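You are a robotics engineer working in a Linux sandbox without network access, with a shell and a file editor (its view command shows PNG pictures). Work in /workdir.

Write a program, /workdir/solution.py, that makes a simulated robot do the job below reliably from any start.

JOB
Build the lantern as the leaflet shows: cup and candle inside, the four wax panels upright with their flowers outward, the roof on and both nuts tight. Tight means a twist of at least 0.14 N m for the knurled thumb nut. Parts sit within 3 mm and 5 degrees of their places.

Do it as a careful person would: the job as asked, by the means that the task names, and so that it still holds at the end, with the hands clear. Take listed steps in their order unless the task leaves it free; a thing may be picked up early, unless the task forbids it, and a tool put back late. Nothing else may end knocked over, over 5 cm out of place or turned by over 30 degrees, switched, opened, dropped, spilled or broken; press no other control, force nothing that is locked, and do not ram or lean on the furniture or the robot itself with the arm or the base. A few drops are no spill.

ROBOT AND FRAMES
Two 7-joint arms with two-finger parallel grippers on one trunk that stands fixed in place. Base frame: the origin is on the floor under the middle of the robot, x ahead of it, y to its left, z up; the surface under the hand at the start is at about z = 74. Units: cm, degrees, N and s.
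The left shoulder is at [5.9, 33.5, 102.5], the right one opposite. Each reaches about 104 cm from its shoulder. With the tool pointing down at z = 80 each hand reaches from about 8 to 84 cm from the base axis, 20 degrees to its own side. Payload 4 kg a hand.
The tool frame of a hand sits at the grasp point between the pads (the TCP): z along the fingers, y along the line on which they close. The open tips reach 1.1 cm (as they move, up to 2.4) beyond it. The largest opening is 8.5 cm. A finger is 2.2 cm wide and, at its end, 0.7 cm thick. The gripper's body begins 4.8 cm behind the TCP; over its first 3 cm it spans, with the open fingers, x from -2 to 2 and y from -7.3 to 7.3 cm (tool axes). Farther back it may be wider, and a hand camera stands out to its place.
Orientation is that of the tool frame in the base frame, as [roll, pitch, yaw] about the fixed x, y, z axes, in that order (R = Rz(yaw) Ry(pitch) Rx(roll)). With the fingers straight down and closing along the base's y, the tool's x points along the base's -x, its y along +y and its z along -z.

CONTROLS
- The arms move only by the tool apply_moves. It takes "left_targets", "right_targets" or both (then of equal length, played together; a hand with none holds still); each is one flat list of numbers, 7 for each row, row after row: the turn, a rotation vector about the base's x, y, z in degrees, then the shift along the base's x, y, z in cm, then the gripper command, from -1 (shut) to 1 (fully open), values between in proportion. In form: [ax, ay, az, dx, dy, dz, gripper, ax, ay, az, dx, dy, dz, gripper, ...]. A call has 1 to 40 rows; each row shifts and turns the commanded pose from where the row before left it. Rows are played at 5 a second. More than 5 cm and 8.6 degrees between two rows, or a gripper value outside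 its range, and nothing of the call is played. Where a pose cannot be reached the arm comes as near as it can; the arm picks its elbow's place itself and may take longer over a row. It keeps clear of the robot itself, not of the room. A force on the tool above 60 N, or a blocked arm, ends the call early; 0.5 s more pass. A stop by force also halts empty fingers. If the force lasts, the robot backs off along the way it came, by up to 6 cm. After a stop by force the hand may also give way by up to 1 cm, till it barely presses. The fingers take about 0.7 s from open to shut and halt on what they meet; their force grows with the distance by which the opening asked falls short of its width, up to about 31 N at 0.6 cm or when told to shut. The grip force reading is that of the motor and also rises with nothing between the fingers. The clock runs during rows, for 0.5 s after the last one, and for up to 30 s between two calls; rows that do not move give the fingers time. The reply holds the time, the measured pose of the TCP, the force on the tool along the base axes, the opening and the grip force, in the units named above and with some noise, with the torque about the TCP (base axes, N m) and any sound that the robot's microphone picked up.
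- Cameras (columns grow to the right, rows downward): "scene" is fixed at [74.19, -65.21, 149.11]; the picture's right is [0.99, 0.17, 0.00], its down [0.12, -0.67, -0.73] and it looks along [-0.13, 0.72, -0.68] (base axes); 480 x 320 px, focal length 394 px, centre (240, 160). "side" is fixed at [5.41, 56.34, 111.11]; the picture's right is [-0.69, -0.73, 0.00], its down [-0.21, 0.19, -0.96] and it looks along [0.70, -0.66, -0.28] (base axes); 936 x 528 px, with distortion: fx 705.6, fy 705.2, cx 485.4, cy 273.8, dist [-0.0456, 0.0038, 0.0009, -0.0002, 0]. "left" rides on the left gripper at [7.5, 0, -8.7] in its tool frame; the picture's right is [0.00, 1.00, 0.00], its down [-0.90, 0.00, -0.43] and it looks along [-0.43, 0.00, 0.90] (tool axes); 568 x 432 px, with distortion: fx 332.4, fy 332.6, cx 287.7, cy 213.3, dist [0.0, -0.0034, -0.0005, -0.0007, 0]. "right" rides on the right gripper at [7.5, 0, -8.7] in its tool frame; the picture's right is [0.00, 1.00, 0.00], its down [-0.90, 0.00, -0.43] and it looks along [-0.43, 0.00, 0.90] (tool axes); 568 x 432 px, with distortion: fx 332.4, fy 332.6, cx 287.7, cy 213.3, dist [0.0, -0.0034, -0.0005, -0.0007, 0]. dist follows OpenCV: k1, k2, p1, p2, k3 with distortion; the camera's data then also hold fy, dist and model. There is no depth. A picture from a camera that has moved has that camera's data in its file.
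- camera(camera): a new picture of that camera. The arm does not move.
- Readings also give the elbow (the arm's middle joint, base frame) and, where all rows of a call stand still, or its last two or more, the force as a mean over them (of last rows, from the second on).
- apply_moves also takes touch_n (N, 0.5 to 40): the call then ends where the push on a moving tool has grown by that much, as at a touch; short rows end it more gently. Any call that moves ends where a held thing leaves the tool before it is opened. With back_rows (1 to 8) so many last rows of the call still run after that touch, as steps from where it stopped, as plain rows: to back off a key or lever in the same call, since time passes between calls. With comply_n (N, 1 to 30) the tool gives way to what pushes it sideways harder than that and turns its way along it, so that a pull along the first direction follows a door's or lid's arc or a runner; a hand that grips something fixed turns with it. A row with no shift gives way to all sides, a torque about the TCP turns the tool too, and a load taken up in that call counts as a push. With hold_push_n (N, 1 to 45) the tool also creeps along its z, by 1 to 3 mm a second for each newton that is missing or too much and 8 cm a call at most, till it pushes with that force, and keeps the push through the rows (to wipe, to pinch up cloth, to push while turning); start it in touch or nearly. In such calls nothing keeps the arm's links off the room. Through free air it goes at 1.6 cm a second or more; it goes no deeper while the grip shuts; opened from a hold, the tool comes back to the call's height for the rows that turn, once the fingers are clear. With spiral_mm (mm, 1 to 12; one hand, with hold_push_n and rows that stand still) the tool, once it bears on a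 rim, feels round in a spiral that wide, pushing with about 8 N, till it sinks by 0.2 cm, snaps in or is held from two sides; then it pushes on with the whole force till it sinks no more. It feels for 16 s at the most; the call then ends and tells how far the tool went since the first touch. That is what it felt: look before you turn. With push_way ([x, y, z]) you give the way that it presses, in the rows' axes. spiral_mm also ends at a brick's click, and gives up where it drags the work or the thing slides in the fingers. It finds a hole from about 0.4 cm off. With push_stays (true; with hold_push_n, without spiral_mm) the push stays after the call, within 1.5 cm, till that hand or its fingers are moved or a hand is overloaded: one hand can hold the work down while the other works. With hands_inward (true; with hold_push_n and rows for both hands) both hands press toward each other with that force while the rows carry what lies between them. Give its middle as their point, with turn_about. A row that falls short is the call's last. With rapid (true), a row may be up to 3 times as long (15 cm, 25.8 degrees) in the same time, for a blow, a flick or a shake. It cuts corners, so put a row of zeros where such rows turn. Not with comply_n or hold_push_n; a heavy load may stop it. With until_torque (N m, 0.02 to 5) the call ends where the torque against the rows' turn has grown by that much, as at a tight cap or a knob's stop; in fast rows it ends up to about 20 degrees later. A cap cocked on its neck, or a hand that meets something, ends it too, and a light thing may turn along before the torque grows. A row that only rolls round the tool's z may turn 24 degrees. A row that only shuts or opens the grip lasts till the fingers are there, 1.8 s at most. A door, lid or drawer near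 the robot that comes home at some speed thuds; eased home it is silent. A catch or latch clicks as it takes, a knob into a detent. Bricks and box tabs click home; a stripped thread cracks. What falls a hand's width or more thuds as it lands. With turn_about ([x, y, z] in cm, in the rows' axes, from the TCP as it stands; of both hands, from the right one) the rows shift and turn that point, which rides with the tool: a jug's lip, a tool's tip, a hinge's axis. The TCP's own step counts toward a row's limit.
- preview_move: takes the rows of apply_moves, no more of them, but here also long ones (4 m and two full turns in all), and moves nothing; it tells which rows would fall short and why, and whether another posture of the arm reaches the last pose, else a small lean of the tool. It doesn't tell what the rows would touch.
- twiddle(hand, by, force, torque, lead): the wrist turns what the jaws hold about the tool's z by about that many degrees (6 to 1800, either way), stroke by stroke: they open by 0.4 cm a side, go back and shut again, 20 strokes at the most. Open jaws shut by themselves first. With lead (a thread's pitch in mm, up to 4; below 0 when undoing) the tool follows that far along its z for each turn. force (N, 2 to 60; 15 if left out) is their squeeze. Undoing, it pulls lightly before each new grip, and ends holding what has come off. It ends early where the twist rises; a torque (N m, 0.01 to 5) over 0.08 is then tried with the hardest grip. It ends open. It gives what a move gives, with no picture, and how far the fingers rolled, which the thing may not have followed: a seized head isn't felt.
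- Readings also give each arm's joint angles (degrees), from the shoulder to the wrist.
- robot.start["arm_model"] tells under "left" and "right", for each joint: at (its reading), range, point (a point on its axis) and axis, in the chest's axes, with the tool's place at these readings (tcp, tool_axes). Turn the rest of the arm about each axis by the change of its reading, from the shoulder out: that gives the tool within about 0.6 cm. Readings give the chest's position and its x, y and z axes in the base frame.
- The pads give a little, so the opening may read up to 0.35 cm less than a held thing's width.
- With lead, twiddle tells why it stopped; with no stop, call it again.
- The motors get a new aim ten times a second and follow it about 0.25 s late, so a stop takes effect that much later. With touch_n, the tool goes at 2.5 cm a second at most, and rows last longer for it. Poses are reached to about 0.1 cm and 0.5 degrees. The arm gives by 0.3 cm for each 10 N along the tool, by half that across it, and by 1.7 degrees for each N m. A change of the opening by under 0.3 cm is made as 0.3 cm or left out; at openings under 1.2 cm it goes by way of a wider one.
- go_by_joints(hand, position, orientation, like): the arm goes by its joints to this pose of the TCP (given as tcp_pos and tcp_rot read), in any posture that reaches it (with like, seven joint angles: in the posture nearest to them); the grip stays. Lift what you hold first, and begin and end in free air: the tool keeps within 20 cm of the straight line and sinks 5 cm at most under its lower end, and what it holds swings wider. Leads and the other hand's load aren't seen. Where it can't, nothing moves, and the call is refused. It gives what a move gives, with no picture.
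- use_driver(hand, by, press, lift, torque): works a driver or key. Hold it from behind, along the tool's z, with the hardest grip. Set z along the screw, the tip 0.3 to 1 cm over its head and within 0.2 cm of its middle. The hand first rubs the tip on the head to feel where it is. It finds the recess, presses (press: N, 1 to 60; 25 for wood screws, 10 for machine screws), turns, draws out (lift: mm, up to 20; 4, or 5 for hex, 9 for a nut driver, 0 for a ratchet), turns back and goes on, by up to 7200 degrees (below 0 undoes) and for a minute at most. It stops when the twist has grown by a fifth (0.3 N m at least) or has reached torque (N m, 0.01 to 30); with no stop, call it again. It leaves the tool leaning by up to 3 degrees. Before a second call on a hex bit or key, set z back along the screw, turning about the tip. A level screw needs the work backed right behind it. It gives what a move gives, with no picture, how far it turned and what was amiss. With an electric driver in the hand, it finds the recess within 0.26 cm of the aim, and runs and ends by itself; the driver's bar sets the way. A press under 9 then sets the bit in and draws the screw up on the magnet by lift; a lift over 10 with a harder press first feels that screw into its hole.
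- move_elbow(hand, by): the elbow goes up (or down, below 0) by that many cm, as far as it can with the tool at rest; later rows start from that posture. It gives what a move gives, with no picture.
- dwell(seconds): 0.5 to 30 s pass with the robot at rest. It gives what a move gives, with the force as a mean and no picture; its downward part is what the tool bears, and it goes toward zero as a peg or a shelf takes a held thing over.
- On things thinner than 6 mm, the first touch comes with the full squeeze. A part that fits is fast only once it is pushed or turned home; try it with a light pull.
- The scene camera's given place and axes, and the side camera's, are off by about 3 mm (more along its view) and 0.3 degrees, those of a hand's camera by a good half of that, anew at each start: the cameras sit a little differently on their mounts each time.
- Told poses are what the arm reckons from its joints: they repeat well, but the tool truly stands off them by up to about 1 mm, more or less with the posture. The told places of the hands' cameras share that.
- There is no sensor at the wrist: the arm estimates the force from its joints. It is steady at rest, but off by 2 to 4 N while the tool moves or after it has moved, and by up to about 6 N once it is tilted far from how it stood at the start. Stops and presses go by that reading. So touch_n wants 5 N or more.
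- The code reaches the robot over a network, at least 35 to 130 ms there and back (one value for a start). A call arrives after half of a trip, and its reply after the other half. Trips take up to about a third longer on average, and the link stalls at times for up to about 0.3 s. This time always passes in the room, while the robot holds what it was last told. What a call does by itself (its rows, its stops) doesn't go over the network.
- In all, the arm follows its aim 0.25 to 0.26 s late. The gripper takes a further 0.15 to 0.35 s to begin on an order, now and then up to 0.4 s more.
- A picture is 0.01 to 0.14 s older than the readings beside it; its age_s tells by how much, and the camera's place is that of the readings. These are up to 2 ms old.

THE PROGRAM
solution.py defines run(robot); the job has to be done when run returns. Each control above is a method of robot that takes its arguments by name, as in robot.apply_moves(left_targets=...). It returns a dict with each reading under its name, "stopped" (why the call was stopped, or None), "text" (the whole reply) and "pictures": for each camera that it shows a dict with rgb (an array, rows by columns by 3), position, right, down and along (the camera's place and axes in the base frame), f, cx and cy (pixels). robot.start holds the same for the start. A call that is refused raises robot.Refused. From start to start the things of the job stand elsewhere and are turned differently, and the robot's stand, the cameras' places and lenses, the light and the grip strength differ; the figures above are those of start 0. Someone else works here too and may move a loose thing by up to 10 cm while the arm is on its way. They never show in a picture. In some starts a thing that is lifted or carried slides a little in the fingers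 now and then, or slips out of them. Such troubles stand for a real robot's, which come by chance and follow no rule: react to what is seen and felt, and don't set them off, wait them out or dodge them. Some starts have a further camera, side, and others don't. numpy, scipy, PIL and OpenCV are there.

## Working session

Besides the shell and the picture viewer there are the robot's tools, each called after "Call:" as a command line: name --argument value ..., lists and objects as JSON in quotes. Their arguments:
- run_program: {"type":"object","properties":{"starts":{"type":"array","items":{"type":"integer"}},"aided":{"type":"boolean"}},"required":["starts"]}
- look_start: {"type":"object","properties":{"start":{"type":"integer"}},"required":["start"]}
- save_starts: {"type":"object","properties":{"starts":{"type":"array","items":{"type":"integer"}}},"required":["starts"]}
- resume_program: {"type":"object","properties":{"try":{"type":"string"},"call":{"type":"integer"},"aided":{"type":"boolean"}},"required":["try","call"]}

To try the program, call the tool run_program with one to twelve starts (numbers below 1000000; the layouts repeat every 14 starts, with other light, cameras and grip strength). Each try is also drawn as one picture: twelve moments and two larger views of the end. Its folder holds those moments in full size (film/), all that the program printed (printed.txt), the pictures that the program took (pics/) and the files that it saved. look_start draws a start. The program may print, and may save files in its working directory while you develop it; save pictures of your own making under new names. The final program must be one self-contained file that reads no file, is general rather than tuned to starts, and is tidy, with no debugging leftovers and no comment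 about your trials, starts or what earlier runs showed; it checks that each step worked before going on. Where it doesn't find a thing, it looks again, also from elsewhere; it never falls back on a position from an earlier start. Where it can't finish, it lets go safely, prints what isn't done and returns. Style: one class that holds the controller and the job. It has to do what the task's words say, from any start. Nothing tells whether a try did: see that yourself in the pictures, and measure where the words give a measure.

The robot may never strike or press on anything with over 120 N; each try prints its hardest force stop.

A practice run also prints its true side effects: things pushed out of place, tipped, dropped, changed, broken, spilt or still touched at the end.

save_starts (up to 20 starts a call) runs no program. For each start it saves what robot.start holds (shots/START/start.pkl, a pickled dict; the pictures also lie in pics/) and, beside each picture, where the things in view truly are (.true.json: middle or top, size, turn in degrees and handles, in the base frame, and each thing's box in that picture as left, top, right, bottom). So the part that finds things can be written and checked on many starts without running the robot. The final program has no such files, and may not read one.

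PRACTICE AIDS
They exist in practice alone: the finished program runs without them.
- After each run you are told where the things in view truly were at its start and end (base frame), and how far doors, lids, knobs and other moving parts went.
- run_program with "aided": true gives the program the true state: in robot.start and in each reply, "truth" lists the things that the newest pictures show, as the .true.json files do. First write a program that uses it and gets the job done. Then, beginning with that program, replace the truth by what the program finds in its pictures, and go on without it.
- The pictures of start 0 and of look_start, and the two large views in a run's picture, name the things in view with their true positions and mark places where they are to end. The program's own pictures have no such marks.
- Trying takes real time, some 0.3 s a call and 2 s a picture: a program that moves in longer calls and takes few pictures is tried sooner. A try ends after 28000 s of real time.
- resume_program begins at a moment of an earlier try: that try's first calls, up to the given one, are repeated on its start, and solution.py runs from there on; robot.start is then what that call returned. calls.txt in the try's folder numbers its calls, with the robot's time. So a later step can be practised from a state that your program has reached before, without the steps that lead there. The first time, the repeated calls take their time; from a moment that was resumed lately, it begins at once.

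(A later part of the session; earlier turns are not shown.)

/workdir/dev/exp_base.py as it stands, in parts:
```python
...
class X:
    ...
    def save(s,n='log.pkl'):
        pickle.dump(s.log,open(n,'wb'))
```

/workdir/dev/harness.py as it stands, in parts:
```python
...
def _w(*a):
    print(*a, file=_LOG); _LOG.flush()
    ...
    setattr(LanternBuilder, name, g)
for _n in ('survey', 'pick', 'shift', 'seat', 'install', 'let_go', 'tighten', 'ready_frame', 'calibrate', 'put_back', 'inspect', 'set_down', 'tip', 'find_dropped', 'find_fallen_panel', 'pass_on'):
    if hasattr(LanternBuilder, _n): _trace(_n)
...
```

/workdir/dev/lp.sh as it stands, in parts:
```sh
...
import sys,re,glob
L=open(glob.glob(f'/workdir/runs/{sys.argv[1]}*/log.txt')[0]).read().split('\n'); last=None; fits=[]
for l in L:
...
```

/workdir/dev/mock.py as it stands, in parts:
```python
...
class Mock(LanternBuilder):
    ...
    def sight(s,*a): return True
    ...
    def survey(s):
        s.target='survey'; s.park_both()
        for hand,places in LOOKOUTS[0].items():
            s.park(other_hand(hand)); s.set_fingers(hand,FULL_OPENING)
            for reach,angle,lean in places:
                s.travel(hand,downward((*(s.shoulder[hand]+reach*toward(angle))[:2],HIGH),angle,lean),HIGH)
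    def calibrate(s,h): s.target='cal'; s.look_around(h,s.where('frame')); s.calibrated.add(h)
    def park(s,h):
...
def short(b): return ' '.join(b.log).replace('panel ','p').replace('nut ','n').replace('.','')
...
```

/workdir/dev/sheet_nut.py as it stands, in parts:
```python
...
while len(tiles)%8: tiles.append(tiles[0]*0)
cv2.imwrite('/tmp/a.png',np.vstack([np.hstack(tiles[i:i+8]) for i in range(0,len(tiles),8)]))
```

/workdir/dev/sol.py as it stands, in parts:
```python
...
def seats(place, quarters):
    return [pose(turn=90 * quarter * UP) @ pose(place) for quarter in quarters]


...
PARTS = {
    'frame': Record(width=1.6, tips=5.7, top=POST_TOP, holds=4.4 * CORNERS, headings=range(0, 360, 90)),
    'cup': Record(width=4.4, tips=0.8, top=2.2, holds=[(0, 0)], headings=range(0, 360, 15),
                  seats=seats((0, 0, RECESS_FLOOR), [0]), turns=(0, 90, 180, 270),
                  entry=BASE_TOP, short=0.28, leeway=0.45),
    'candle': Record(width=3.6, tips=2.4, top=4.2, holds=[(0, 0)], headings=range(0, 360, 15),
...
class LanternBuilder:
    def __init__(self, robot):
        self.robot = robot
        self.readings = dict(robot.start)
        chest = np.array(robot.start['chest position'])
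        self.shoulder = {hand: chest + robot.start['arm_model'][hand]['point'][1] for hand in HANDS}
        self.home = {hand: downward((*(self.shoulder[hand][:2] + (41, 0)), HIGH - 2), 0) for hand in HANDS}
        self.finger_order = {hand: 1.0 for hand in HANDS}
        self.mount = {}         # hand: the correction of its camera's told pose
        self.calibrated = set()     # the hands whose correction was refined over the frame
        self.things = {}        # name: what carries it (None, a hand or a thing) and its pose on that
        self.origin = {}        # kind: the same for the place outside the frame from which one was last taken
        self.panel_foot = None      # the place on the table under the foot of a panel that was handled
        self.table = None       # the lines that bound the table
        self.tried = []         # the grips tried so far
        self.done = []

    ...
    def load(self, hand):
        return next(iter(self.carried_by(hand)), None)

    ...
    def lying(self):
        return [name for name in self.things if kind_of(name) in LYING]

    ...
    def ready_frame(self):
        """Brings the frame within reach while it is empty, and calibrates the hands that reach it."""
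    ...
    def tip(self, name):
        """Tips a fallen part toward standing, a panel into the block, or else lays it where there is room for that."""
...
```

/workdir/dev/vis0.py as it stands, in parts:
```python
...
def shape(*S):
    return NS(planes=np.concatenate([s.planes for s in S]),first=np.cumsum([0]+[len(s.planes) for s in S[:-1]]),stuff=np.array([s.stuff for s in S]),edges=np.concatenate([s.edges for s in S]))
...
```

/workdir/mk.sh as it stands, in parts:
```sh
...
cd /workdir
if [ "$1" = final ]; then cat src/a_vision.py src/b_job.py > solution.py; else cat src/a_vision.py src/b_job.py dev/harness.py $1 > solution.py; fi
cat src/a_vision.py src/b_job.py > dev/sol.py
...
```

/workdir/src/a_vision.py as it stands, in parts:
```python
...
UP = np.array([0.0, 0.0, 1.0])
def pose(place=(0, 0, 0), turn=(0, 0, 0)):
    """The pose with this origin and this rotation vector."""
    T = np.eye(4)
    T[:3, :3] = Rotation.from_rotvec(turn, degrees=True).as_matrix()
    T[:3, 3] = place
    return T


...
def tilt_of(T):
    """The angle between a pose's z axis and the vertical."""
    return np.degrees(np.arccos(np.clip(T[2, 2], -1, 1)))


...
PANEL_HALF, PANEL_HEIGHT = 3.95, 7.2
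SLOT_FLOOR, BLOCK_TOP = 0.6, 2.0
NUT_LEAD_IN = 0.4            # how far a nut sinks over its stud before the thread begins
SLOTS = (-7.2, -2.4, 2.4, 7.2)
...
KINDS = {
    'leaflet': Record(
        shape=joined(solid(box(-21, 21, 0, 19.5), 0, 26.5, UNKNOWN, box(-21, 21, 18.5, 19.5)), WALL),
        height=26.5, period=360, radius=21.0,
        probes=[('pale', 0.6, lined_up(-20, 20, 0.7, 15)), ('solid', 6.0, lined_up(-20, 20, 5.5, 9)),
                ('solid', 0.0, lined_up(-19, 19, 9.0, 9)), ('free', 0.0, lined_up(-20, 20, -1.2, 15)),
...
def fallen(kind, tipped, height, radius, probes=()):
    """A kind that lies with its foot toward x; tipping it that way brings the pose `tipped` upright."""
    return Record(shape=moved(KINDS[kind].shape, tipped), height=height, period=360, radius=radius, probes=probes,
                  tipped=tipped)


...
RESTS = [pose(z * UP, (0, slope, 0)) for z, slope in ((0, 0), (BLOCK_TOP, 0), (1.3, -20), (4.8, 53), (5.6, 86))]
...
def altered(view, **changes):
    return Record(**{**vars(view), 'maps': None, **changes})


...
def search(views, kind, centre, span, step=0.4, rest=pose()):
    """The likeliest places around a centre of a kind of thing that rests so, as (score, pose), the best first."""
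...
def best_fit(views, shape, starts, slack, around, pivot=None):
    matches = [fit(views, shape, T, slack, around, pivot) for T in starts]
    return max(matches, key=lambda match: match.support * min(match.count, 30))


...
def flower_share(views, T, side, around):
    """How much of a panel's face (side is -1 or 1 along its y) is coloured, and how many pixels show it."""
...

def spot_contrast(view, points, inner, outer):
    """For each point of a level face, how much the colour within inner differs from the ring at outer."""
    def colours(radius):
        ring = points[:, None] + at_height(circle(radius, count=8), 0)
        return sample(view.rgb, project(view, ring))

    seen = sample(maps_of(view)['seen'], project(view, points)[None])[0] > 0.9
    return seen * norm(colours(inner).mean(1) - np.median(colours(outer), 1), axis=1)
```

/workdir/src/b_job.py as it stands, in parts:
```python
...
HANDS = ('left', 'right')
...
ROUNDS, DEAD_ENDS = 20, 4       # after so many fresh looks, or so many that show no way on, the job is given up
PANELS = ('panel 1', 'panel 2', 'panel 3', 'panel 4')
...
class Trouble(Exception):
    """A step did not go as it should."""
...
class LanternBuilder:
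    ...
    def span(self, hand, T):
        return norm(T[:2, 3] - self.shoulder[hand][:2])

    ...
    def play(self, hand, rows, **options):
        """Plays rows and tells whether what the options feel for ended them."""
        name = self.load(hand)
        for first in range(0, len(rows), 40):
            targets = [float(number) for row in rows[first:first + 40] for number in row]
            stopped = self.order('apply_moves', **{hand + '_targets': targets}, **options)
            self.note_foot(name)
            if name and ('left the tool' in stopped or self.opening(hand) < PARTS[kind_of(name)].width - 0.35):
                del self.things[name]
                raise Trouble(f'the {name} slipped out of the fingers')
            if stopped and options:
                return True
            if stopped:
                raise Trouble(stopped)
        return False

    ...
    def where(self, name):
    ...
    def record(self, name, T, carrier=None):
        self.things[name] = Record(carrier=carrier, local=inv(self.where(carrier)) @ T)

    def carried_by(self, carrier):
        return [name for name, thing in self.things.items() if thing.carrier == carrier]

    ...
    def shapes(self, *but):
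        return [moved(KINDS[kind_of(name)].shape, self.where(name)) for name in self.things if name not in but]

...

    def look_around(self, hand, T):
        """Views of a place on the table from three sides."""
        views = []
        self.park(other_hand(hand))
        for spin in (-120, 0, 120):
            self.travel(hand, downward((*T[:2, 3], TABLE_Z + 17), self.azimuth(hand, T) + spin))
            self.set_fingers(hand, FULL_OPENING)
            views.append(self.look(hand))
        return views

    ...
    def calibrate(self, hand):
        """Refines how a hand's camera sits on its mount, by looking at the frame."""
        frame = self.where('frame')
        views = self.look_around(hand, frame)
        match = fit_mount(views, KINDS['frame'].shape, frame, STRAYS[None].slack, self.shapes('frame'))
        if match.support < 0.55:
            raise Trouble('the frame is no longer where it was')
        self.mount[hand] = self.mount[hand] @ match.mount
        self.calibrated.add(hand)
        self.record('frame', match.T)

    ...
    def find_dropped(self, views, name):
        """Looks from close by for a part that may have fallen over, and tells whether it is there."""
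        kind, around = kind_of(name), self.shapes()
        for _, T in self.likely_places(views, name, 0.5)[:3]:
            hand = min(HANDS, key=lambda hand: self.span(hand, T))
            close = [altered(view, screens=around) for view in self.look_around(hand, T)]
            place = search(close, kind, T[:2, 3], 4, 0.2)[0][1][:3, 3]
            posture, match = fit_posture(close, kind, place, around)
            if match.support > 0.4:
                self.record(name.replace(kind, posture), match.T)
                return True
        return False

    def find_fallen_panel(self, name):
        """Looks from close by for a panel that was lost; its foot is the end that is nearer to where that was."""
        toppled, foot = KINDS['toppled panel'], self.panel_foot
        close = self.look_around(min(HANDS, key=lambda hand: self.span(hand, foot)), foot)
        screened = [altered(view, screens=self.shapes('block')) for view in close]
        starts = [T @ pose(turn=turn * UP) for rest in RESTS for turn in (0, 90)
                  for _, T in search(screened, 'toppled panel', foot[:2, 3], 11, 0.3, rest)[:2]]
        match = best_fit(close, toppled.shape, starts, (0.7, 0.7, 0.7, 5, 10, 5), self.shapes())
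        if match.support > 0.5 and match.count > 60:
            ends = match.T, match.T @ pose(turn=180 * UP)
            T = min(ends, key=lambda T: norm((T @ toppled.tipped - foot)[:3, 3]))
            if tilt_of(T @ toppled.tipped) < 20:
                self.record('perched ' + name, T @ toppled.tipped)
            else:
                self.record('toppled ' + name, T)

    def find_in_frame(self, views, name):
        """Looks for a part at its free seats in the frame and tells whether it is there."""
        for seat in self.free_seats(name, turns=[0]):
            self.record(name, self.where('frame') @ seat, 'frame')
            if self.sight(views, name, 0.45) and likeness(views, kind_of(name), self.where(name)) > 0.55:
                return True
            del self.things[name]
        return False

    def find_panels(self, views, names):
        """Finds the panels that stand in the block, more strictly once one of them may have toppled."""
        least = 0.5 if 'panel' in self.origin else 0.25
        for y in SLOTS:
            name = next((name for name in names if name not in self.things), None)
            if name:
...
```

```bash
cd /workdir; ls runs/047_start331 runs/047_start331/film; ls runs/047_start331/pics | wc -l; ls runs/047_start331/pics | head -5; cat runs/047_start331/printed.txt; head -c 1500 runs/047_start331/calls.txt
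```

```text
runs/047_start331:
calls.txt
film
film.png
pics
printed.txt
solution.py

runs/047_start331/film:
00_0s.png
01_38s.png
02_69s.png
03_111s.png
04_159s.png
05_236s.png
06_305s.png
07_431s.png
08_601s.png
09_876s.png
10_1018s.png
11_1151s.png
232
000_left.json
000_left.png
000_right.json
000_right.png
000_scene.json
Setback: the panel 1 slipped out of the fingers.
Setback: the toppled panel 4 slipped out of the fingers.
The lantern is built.
1 5.8 s apply_moves
2 11.6 s apply_moves
3 13.3 s go_by_joints
4 15.7 s apply_moves
5 15.8 s camera
6 18.2 s apply_moves
7 18.4 s camera
8 21.7 s apply_moves
9 24.1 s apply_moves
10 24.2 s camera
11 27.0 s apply_moves
12 27.1 s camera
13 30.9 s apply_moves
14 33.8 s apply_moves
15 33.9 s camera
16 35.0 s apply_moves
17 35.1 s camera
18 37.9 s apply_moves
19 38.8 s apply_moves
20 39.5 s apply_moves
21 41.0 s apply_moves
22 43.6 s apply_moves
23 46.0 s apply_moves
24 48.2 s apply_moves
25 50.6 s apply_moves
26 54.0 s apply_moves
27 59.4 s apply_moves
28 59.5 s camera
29 64.0 s apply_moves
30 64.1 s camera
31 68.5 s apply_moves
32 68.6 s camera
33 72.9 s apply_moves
34 74.5 s go_by_joints
35 77.9 s apply_moves
36 79.5 s apply_moves
37 79.7 s camera
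38 84.1 s apply_moves
39 84.2 s camera
40 88.6 s apply_moves
41 88.8 s camera
42 90.6 s apply_moves
43 96.2 s apply_moves
44 96.3 s camera
45 97.4 s apply_moves
46 97.5 s camera
47 99.1 s apply_moves
48 99.9 s apply_moves
49 100.8 s apply_moves
50 102.7 s apply_moves
51 106.3 s apply_moves
52 106.4 s camera
53 107.4 s apply_moves
54 111.2 s apply_moves
55 112.0 s apply_moves
56 112.8 s apply_moves
57 115.8 s apply_moves
58 117.0 s apply_moves
59 118.8 s apply_moves
60 118.9 s camera
61 121.2 s apply_moves
62 121.3 s camera
63 125.2 s apply_moves
64 126.6 s apply_moves
65 130.2 s apply_moves
66 130.3 s camera
67 131.3 s apply_moves
68 131.4 s camera
69 133.7 s apply_moves
70 134.5 s apply_moves
71 135.3 s apply_moves
72 137.2 s apply_m
```

View /workdir/runs/047_start331/film.png

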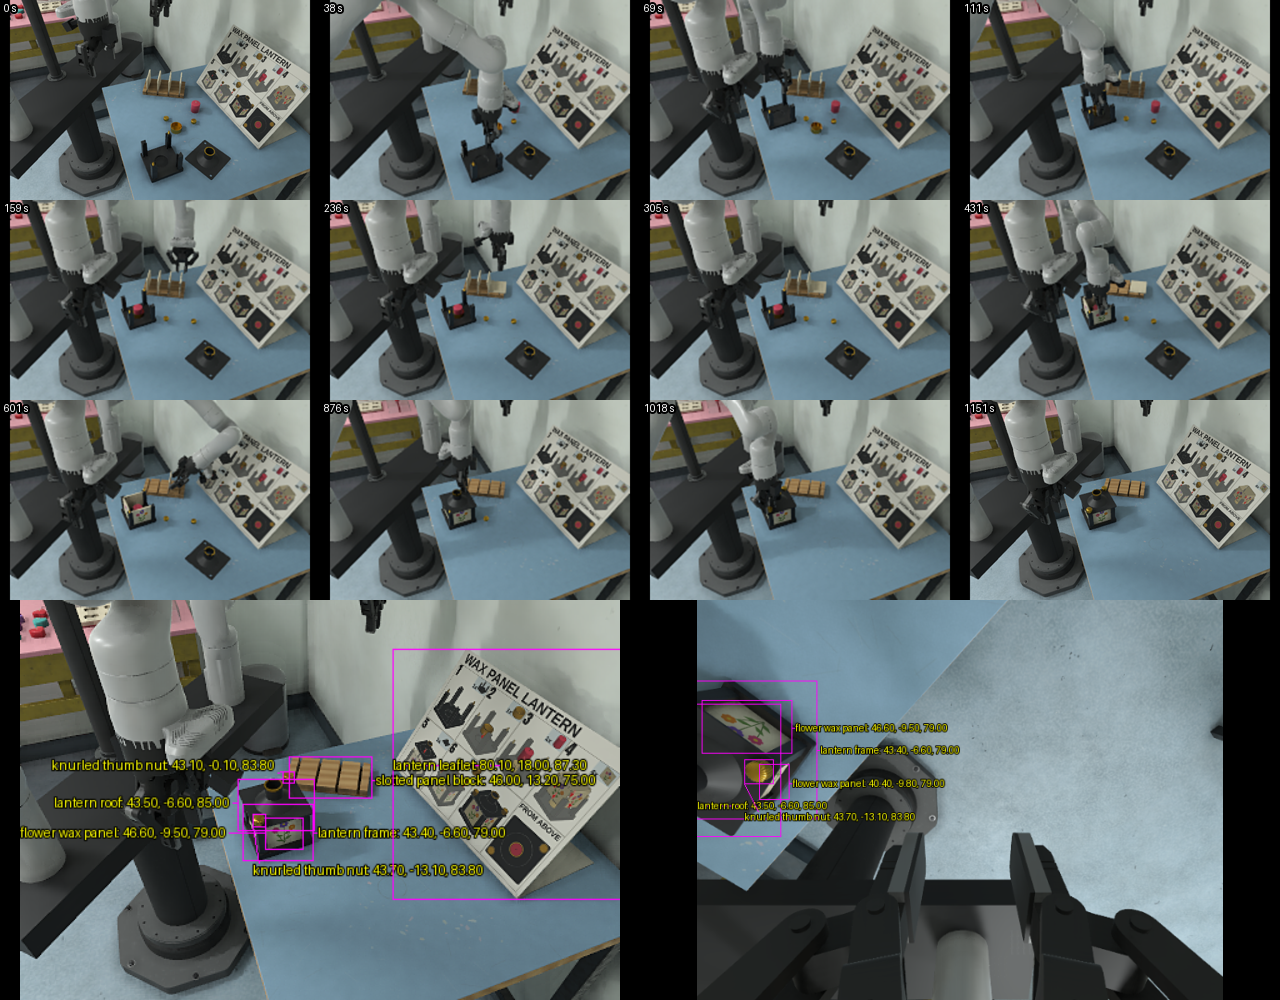

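```bash
cd /workdir && cat > dev/pics.py <<'EOF'
"""pics.py RUN first last [x y z] : sheet of a run's own pictures, cropped round a point"""
import sys,glob,json,numpy as np,cv2
from PIL import Image
d=sorted(glob.glob(f'/workdir/runs/{sys.argv[1]}*'))[0]
fs=[f for f in sorted(glob.glob(d+'/pics/*.png')) if int(f.split('/')[-1][:3])>0]
idx=eval(sys.argv[2]); P=np.array(eval(sys.argv[3])) if len(sys.argv)>3 else None; R=float(sys.argv[4]) if len(sys.argv)>4 else 9
ims=[]
for f in fs:
    k=int(f.split('/')[-1][:3])
    if k not in idx: continue
    im=np.array(Image.open(f).convert('RGB')); j=json.load(open(f[:-4]+'.json'))
    if P is not None:
        v=P-j['position']; z=v@j['along']; u=j['cx']+j['f']*(v@j['right'])/z; w=j['cy']+j['f']*(v@j['down'])/z; r=j['f']*R/z
        if z<0 or not(0<u<im.shape[1] and 0<w<im.shape[0]): continue
        im=cv2.warpAffine(im,np.array([[120/r,0,120-120/r*u],[0,120/r,120-120/r*w]]),(240,240),flags=cv2.INTER_CUBIC)
    else: im=cv2.resize(im,(316,240))
    cv2.putText(im,f.split('/')[-1][:5],(3,16),0,.55,(255,255,0),2); ims.append(im)
nc=6 if P is not None else 4
while len(ims)%nc: ims.append(np.zeros_like(ims[0]))
Image.fromarray(np.vstack([np.hstack(ims[i:i+nc]) for i in range(0,len(ims),nc)])).save('/tmp/a.png'); print(len(ims),len(fs))
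EOF
grep camera runs/047_start331/calls.txt | awk '{printf "%d:%s(%d) ", NR,$1,$2}'; echo; ls runs/047_start331/pics | tail -3; cat runs/047_start331/pics/$(ls runs/047_start331/pics | grep json | tail -1) | head -c 500
```

```text
1:5(15) 2:7(18) 3:10(24) 4:12(27) 5:15(33) 6:17(35) 7:28(59) 8:30(64) 9:32(68) 10:37(79) 11:39(84) 12:41(88) 13:44(96) 14:46(97) 15:52(106) 16:60(118) 17:62(121) 18:66(130) 19:68(131) 20:74(140) 21:82(153) 22:84(155) 23:87(159) 24:89(160) 25:98(174) 26:100(177) 27:104(184) 28:106(187) 29:109(197) 30:111(202) 31:113(206) 32:115(216) 33:117(221) 34:119(225) 35:121(235) 36:123(240) 37:125(244) 38:127(255) 39:129(259) 40:131(264) 41:133(272) 42:135(276) 43:137(279) 44:141(288) 45:143(292) 46:145(296) 47:148(310) 48:150(315) 49:152(319) 50:155(328) 51:157(330) 52:163(338) 53:173(356) 54:175(358) 55:179(368) 56:181(369) 57:187(378) 58:197(396) 59:199(398) 60:202(405) 61:204(406) 62:210(417) 63:220(435) 64:222(437) 65:225(445) 66:227(446) 67:236(461) 68:238(463) 69:242(471) 70:244(474) 71:247(485) 72:249(489) 73:251(494) 74:255(507) 75:257(508) 76:270(533) 77:272(536) 78:275(541) 79:277(544) 80:279(552) 81:281(556) 82:283(561) 83:287(575) 84:289(576) 85:295(587) 86:306(609) 87:308(612) 88:311(618) 89:313(621) 90:317(631) 91:319(633) 92:325(644) 93:335(662) 94:337(664) 95:341(675) 96:343(676) 97:353(692) 98:355(693) 99:361(701) 100:363(705) 101:371(716) 102:373(718) 103:376(724) 104:378(725) 105:385(734) 106:397(929) 107:399(931) 108:401(937) 109:403(938) 110:411(948) 111:423(1143) 112:425(1145) 
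475_right.png
477_right.json
477_right.png
{"position": [35.95, -20.64, 100.38], "right": [-1.0, -0.0067, 0.0036], "down": [-0.0045, 0.9016, 0.4324], "along": [-0.0062, 0.4324, -0.9016], "f": 332.4, "cx": 287.7, "cy": 213.3, "fy": 332.6, "dist": [0.0, -0.0034, -0.0005, -0.0007, 0], "model": "radial", "age_s": 0.055}
```

```bash
cd /workdir && ls runs/047_start331/pics | grep png | awk '{printf "%d:%s ", NR-4,substr($1,1,5)}'; python dev/pics.py 047_start331 "range(380,440)" "[46.3,-3.3,79]" 7
```

```text
-3:000_l -2:000_r -1:000_s 0:000_s 1:007_l 2:010_l 3:014_r 4:016_r 5:020_r 6:022_r 7:037_l 8:039_l 9:042_l 10:049_r 11:051_r 12:054_r 13:058_r 14:060_r 15:067_r 16:077_r 17:079_r 18:084_l 19:086_l 20:093_l 21:103_l 22:105_l 23:109_l 24:111_l 25:121_l 26:123_l 27:128_r 28:130_r 29:134_l 30:136_l 31:139_l 32:141_l 33:144_l 34:146_l 35:149_l 36:151_l 37:153_l 38:156_l 39:158_l 40:160_l 41:163_l 42:165_l 43:167_l 44:172_r 45:174_r 46:176_r 47:180_l 48:182_l 49:184_l 50:188_l 51:190_l 52:196_l 53:207_l 54:209_l 55:214_r 56:216_r 57:222_r 58:233_r 59:235_r 60:239_l 61:241_l 62:247_l 63:258_l 64:260_l 65:263_l 66:265_l 67:275_l 68:277_l 69:281_r 70:283_r 71:287_l 72:289_l 73:291_l 74:295_r 75:297_r 76:311_l 77:313_l 78:317_r 79:319_r 80:321_r 81:323_r 82:325_r 83:330_l 84:332_l 85:338_l 86:350_l 87:352_l 88:355_r 89:357_r 90:361_l 91:364_l 92:370_l 93:380_l 94:382_l 95:387_r 96:389_r 97:399_r 98:401_r 99:407_r 100:409_r 101:418_r 102:420_r 103:423_r 104:425_r 105:432_r 106:447_r 107:449_r 108:451_r 109:453_r 110:461_r 111:475_r 112:477_r 6 112
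```

View /tmp/a.png

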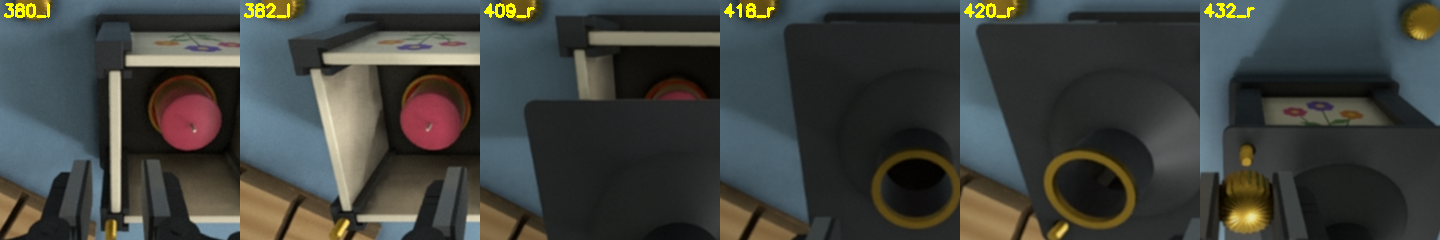

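```bash
cd /workdir; python dev/pics.py 047_start331 "[121,123,134,136,139,149,151,153,265,275,277,287,289,291,295,297,311,313,321,323,325,330,332,338,350,352,361,364]" "[51,14,77]" 10
```

```text
24 112
```

View /tmp/a.png

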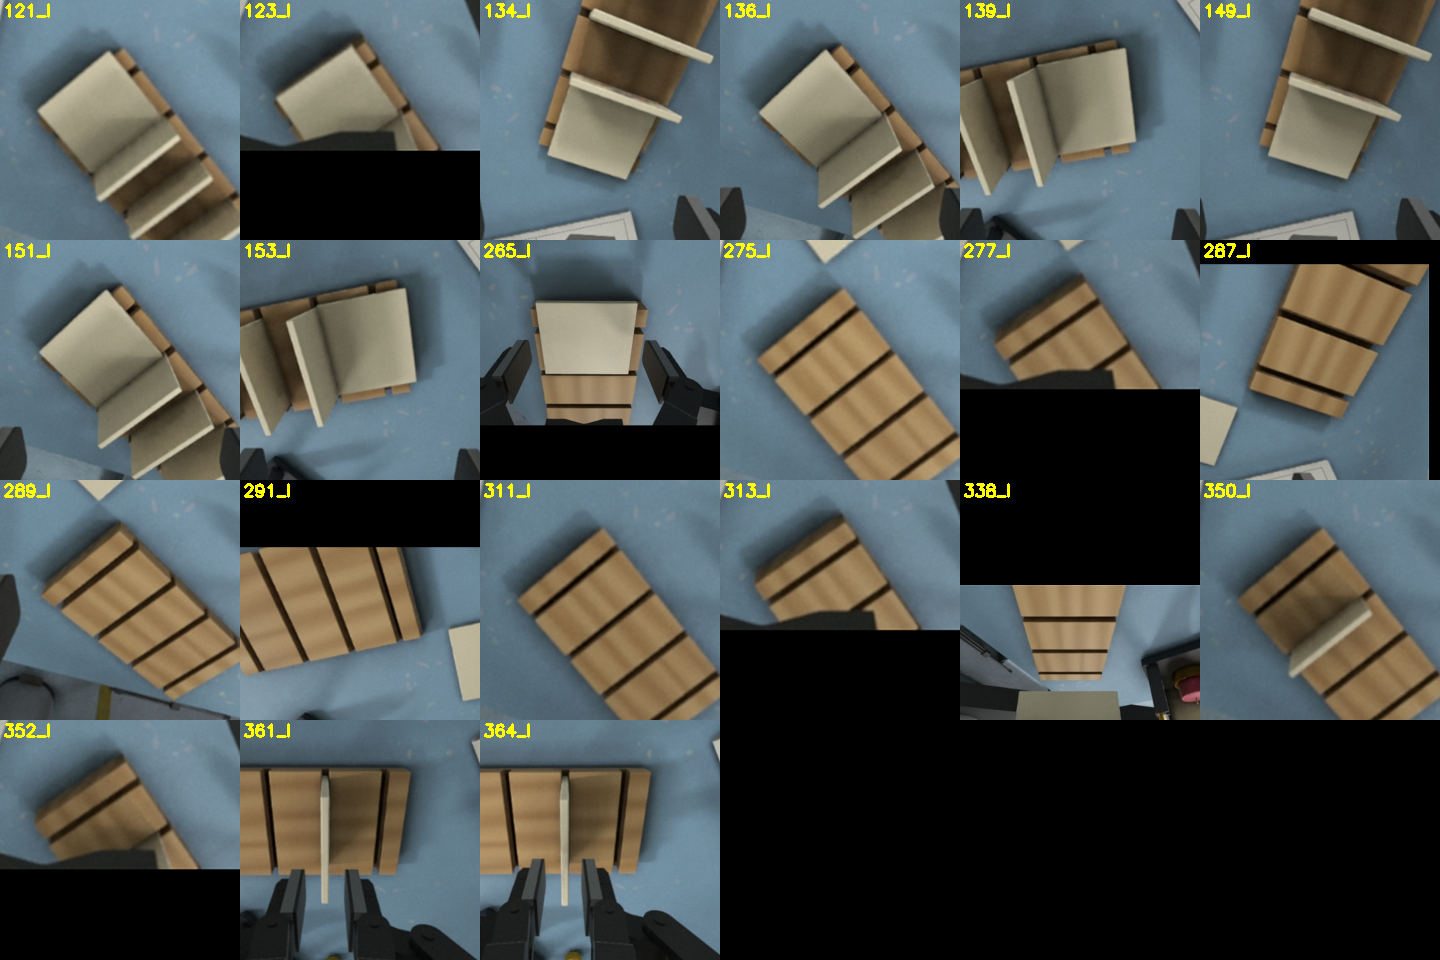

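View /workdir/runs/047_start329/film.png

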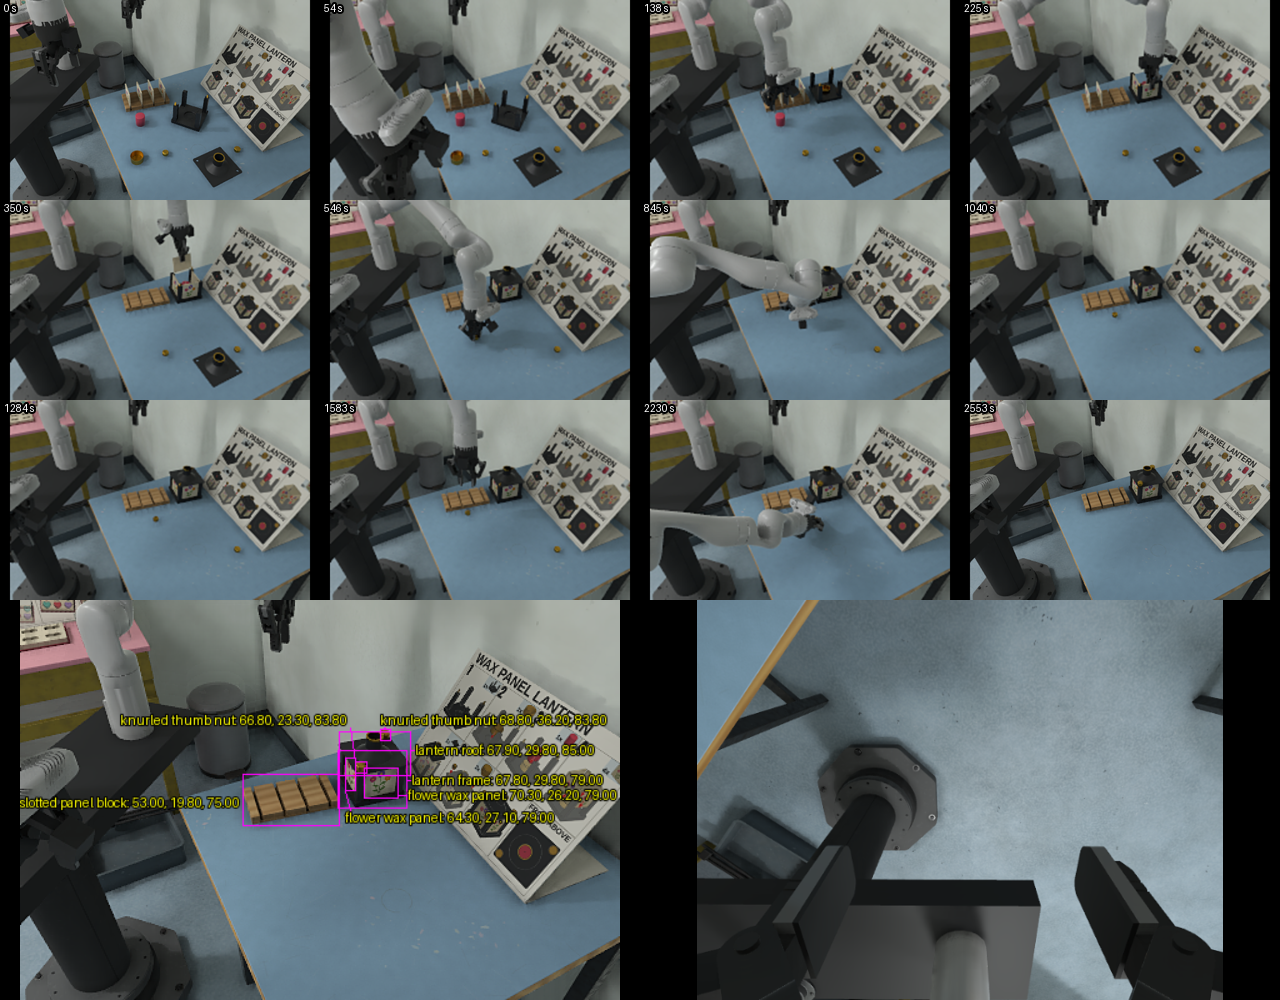

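```bash
cd /workdir && python - <<'EOF'
a=open('src/a_vision.py').read(); b=open('src/b_job.py').read()
def rep(s,old,new):
    assert s.count(old)==1,(s.count(old),old); return s.replace(old,new)
a=rep(a,'''def spot_contrast(''','''def head_down(views, T, around):
    """Whether a panel's blossoms show at the end that this pose takes for its foot."""
    def blossoms(T):
        return max(share * (area > 100) for share, area in (flower_share(views, T, side, around) for side in (-1, 1)))

    return bool(blossoms(T @ ON_HEAD) > max(blossoms(T), 0.08))


def spot_contrast(''')
a=rep(a,'''SLOT_FLOOR, BLOCK_TOP = 0.6, 2.0
''','''ON_HEAD = pose(PANEL_HEIGHT * UP, (0, 180, 0))      # turns a panel upside down
SLOT_FLOOR, BLOCK_TOP = 0.6, 2.0
''')
b=rep(b,'''    def look_around(self, hand, T):
        """Views of a place on the table from three sides."""
        views = []
''','''    def look_around(self, T, hand=None):
        """Views of a place on the table from three sides, by the nearer hand unless one is named."""
        hand, views = hand or min(HANDS, key=lambda hand: self.span(hand, T)), []
''')
b=rep(b,"views = self.look_around(hand, frame)","views = self.look_around(frame, hand)")
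b=rep(b,'''            hand = min(HANDS, key=lambda hand: self.span(hand, T))
            close = [altered(view, screens=around) for view in self.look_around(hand, T)]''','''            close = [altered(view, screens=around) for view in self.look_around(T)]''')
old=b[b.index("    def find_fallen_panel("):b.index("    def find_in_frame(")]
b=rep(b,old,'''    def find_fallen_panel(self, name):
        """Looks from close by for a lost panel. If no blossoms show, its foot is taken to be near where that was."""
        toppled, foot = KINDS['toppled panel'], self.panel_foot
        close = self.look_around(foot)
        screened = [altered(view, screens=self.shapes('block')) for view in close]
        starts = [T @ pose(turn=turn * UP) for rest in RESTS for turn in (0, 90)
                  for _, T in search(screened, 'toppled panel', foot[:2, 3], 11, 0.3, rest)[:2]]
        match = best_fit(close, toppled.shape, starts, (0.7, 0.7, 0.7, 5, 10, 5), self.shapes())
        if match.support > 0.5 and match.count > 60:
            ends = match.T @ toppled.tipped, match.T @ toppled.tipped @ ON_HEAD
            T = min(ends, key=lambda T: norm((T - foot)[:3, 3]))
            self.record_fallen_panel(name, T @ ON_HEAD if head_down(close, T, self.shapes()) else T)

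    def record_fallen_panel(self, name, T):
        """Notes a panel as perched, or as toppled with the side to take it from: the upper or else the nearer one."""
        sides = [T @ pose(turn=turn * UP) @ inv(KINDS['toppled panel'].tipped) for turn in (0, 180)]
        if tilt_of(T) < 20:
            self.record('perched ' + name, T)
        else:
            self.record('toppled ' + name, max(sides, key=lambda side: side[2, 2] - 0.3 * side[0, 2]))

    def check_upright(self, name):
        """Looks at both faces of a panel in the block; one that stands on its head counts as fallen."""
        close = [view for y in (-5, 5) for view in self.look_around(self.where(name) @ pose((0, y, 0)))]
        self.sight(close, name)
        if head_down(close, self.where(name), self.shapes(name)):
            self.record_fallen_panel(name, self.where(name) @ ON_HEAD)
            del self.things[name]

''')
b=rep(b,'''                del self.things[name]
        return len(self.things)''','''                del self.things[name]
        if 'toppled panel' in self.origin:
            for name in self.carried_by('block'):
                self.check_upright(name)
        return len(self.things)''')
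open('src/a_vision.py','w').write(a); open('src/b_job.py','w').write(b)
m=open('dev/mock.py').read().replace("s.look_around(h,s.where('frame'))","s.look_around(s.where('frame'),h)"); open('dev/mock.py','w').write(m)
h=open('dev/harness.py').read().replace("'find_fallen_panel',","'find_fallen_panel', 'check_upright', 'record_fallen_panel',"); open('dev/harness.py','w').write(h)
open('dev/exp_flip.py','w').write('''

# dev: the last panel is stood on its head on purpose, by lying to the program once
STEPS = (PANELS,); ROUNDS = 10
_phase = [0]; _hd0 = head_down
def head_down(*a):
    r = _hd0(*a); _w(f'      HEAD_DOWN {r} phase {_phase[0]}')
    if _phase[0] == 1: _phase[0] = 2; return True
    return False if _phase[0] == 2 else r
_inst0 = LanternBuilder.install
def _inst(self, *a):
    if len(self.done) == 3 and _phase[0] == 0:
        _phase[0] = 1; self.origin['toppled panel'] = self.origin['panel']
        raise Trouble('flip on purpose')
    _inst0(self, *a)
LanternBuilder.install = _inst
_si0 = LanternBuilder.slot_in
def _si(self, *a):
    _si0(self, *a)
    if _phase[0] == 2: _phase[0] = 3
LanternBuilder.slot_in = _si
''')
EOF
grep -n "look_around" src/*.py dev/exp_chaos.py dev/exp_tip.py dev/exp_scramble.py dev/mock*.py; ./mk.sh dev/exp_flip.py; awk 'length>120{print FILENAME": "FNR}' src/*.py; cat dev/mock5.py | head -50
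```

```text
src/b_job.py:323:    def look_around(self, T, hand=None):
src/b_job.py:345:        views = self.look_around(frame, hand)
src/b_job.py:388:            close = [altered(view, screens=around) for view in self.look_around(T)]
src/b_job.py:399:        close = self.look_around(foot)
src/b_job.py:419:        close = [view for y in (-5, 5) for view in self.look_around(self.where(name) @ pose((0, y, 0)))]
dev/mock.py:67:    def calibrate(s,h): s.target='cal'; s.look_around(s.where('frame'),h); s.calibrated.add(h)
1828 solution.py
from mock4 import *
for k in map(int,sys.argv[1:]):
    b=make(k); t=time.process_time()
    try: b.job(); r='ok'
    except Trouble as e: r=str(e)
    print(k,r,round(time.process_time()-t,1),short(b),b.warn,flush=True)
```

```bash
cd /workdir/dev && cat > mock7.py <<'EOF'
from mock import *
rng=np.random.default_rng(1)
for n in range(14):
  out=[]
  for k in range(4):
    b=Mock(n,rng); b.survey(); b.ready_frame(); name=PANELS[k]
    for other,seat in zip([p for p in PANELS if p!=name],PARTS['panel'].seats):
        b.record(other,b.where('frame')@seat,'frame'); b.done.append(other)
    for o in ('cup','candle'): b.record(o,b.where('frame')@PARTS[o].seats[0],'frame'); b.done.append(o)
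    b.record_fallen_panel(name,b.where(name)); b.things.pop('perched '+name)
    b.record_fallen_panel(name,b.where(name)@ON_HEAD); del b.things[name]; b.log=[]; t=time.process_time(); r='ok'
    try:
        for i in range(5):
            if not b.lying(): break
            b.tip(b.lying()[0])
    except Trouble as e: r='FAIL '+str(e)[:25]
    print(n,k,r,round(time.process_time()-t),short(b).replace('toppled ','t'),b.warn,flush=True)
EOF
timeout 560 python mock7.py 2>&1 | cut -c1-200
```

```text
0 0 ok 10 tp1:l ->[42  9]l12 tp1:r ->[ 60 -15]l12 tp1:l s0 {}
0 1 ok 10 tp2:l ->[42  9]l12 tp2:r ->[ 60 -15]l12 tp2:l s0 {}
0 2 ok 1 tp3:l ->[42 12]l12 tp3:l s0 {}
0 3 ok 11 tp4:l ->[42  9]l12 tp4:r ->[ 60 -15]l12 tp4:l s0 {}
1 0 ok 2 tp1:l ->[66 12]l12 tp1:l ->[66 12]l12 tp1:l s0 {}
1 1 ok 4 tp2:l ->[ 66 -18]l12 tp2:r ->[ 66 -24]l4 tp2:l s0 {}
1 2 ok 2 tp3:l ->[60 27]l12 tp3:l ->[66 12]l12 tp3:l s0 {}
1 3 ok 2 tp4:l ->[60 27]l12 tp4:l ->[66 12]l12 tp4:l s0 {}
2 0 FAIL there is no way to put th 0  {}
2 1 ok 3 tp2:l ->[51 24]l12 tp2:l ->[66 15]l12 tp2:l s0 {'near@toppled panel 2/pick.pick.travel': 24.9}
2 2 FAIL there is no way to put th 0  {}
2 3 ok 3 tp4:l ->[60 18]l12 tp4:l ->[66 15]l12 tp4:l s0 {}
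3 0 FAIL there is no way to put th 0  {}
3 1 ok 2 tp2:l ->[66 12]l12 tp2:l ->[69  9]l12 tp2:l s0 {}
3 2 ok 9 tp3:l ->[ 57 -15]l12 tp3:r ->[ 69 -24]l12 tp3:l s0 {}
3 3 ok 8 tp4:l ->[ 57 -15]l12 tp4:r ->[ 69 -24]l12 tp4:l s0 {}
4 0 ok 3 tp1:l ->[57 -6]l12 tp1:r ->[54 -9]l4 tp1:l s0 {}
4 1 ok 9 tp2:l ->[45  0]l12 tp2:l ->[51 -6]l4 tp2:l s0 {}
4 2 ok 2 tp3:l ->[63 36]l12 tp3:l ->[63 36]l4 tp3:l s0 {}
4 3 ok 2 tp4:l ->[63 36]l12 tp4:l ->[63 36]l4 tp4:l s0 {}
5 0 FAIL there is no way to put th 0  {}
5 1 FAIL there is no way to put th 1  {}
5 2 FAIL there is no way to put th 1  {}
5 3 FAIL there is no way to put th 1  {}
6 0 FAIL there is no way to put th 3  {}
6 1 FAIL there is no way to put th 0  {}
6 2 FAIL there is no way to put th 4  {}
6 3 FAIL there is no way to put th 3  {}
7 0 ok 6 tp1:l ->[57 -3]l12 tp1:r ->[57 -3]l12 tp1:l s0 {}
7 1 ok 8 tp2:l ->[51  3]l12 tp2:l ->[57  3]l12 tp2:l s0 {}
7 2 ok 3 tp3:l ->[66 33]l12 tp3:l ->[66 36]l4 tp3:l s0 {}
7 3 ok 3 tp4:l ->[66 33]l12 tp4:l ->[66 36]l4 tp4:l s0 {}
8 0 ok 3 tp1:l ->[39  6]l12 tp1:r ->[ 60 -15]l12 tp1:l s0 {}
8 1 ok 3 tp2:l ->[39  6]l12 tp2:r ->[ 60 -15]l12 tp2:l s0 {}
8 2 ok 2 tp3:l ->[36  9]l12 tp3:l s0 {'near@toppled panel 3/pick.pick.travel': 16.2}
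8 3 ok 3 tp4:l ->[39  6]l12 tp4:r ->[ 60 -15]l12 tp4:l s0 {}
9 0 FAIL there is no way to put th 0  {}
9 1 FAIL there is no way to put th 0  {}
9 2 FAIL there is no way to put th 1  {}
9 3 ok 7 tp4:l ->[ 60 -18]l12 tp4:r ->[ 66 -27]l6 tp4:l s0 {}
10 0 ok 3 tp1:l ->[45  9]l12 tp1:l ->[42 15]l2 tp1:l s3 {}
10 1 ok 3 tp2:l ->[45  9]l12 tp2:l ->[42 15]l2 tp2:l s3 {}
10 2 ok 2 tp3:l ->[66 -6]l12 tp3:r ->[66 -9]l4 tp3:l s0 {}
10 3 ok 3 tp4:l ->[45  9]l12 tp4:l ->[42 15]l2 tp4:l s3 {}
11 0 ok 2 tp1:l ->[ 57 -15]l12 tp1:r ->[ 60 -18]l6 tp1:r s0 {'near@toppled panel 1/pick.pick.travel': 29.7}
11 1 ok 6 tp2:l ->[ 60 -15]l12 tp2:r ->[ 60 -18]l6 tp2:r s0 {'near@toppled panel 2/pick.pick.travel': 29.2}
11 2 ok 11 tp3:l ->[ 60 -15]l12 tp3:r ->[ 60 -18]l6 tp3:r s0 {'near@toppled panel 3/pick.pick.travel': 29.2}
11 3 ok 2 tp4:l ->[51 21]l12 tp4:l ->[54 18]l12 tp4:l s0 {'near@toppled panel 4/pick.pick.travel': 31.1}
12 0 ok 6 tp1:l ->[42  6]l12 tp1:r ->[39 12]l2 tp1:l s0 {}
12 1 ok 7 tp2:l ->[42  6]l12 tp2:l ->[72 12]l12 tp2:l s0 {}
12 2 ok 8 tp3:l ->[42  6]l12 tp3:l ->[72 12]l12 tp3:l s0 {}
12 3 ok 12 tp4:l ->[42  6]l12 tp4:r ->[39 12]l2 tp4:l s0 {}
13 0 FAIL there is no way to put th 0  {}
13 1 FAIL there is no way to put th 1  {}
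13 2 ok 2 tp3:l ->[63 18]l12 tp3:l ->[63 18]l4 tp3:l s0 {}
13 3 ok 2 tp4:l ->[60 18]l12 tp4:l ->[60 18]l4 tp4:l s0 {}
```

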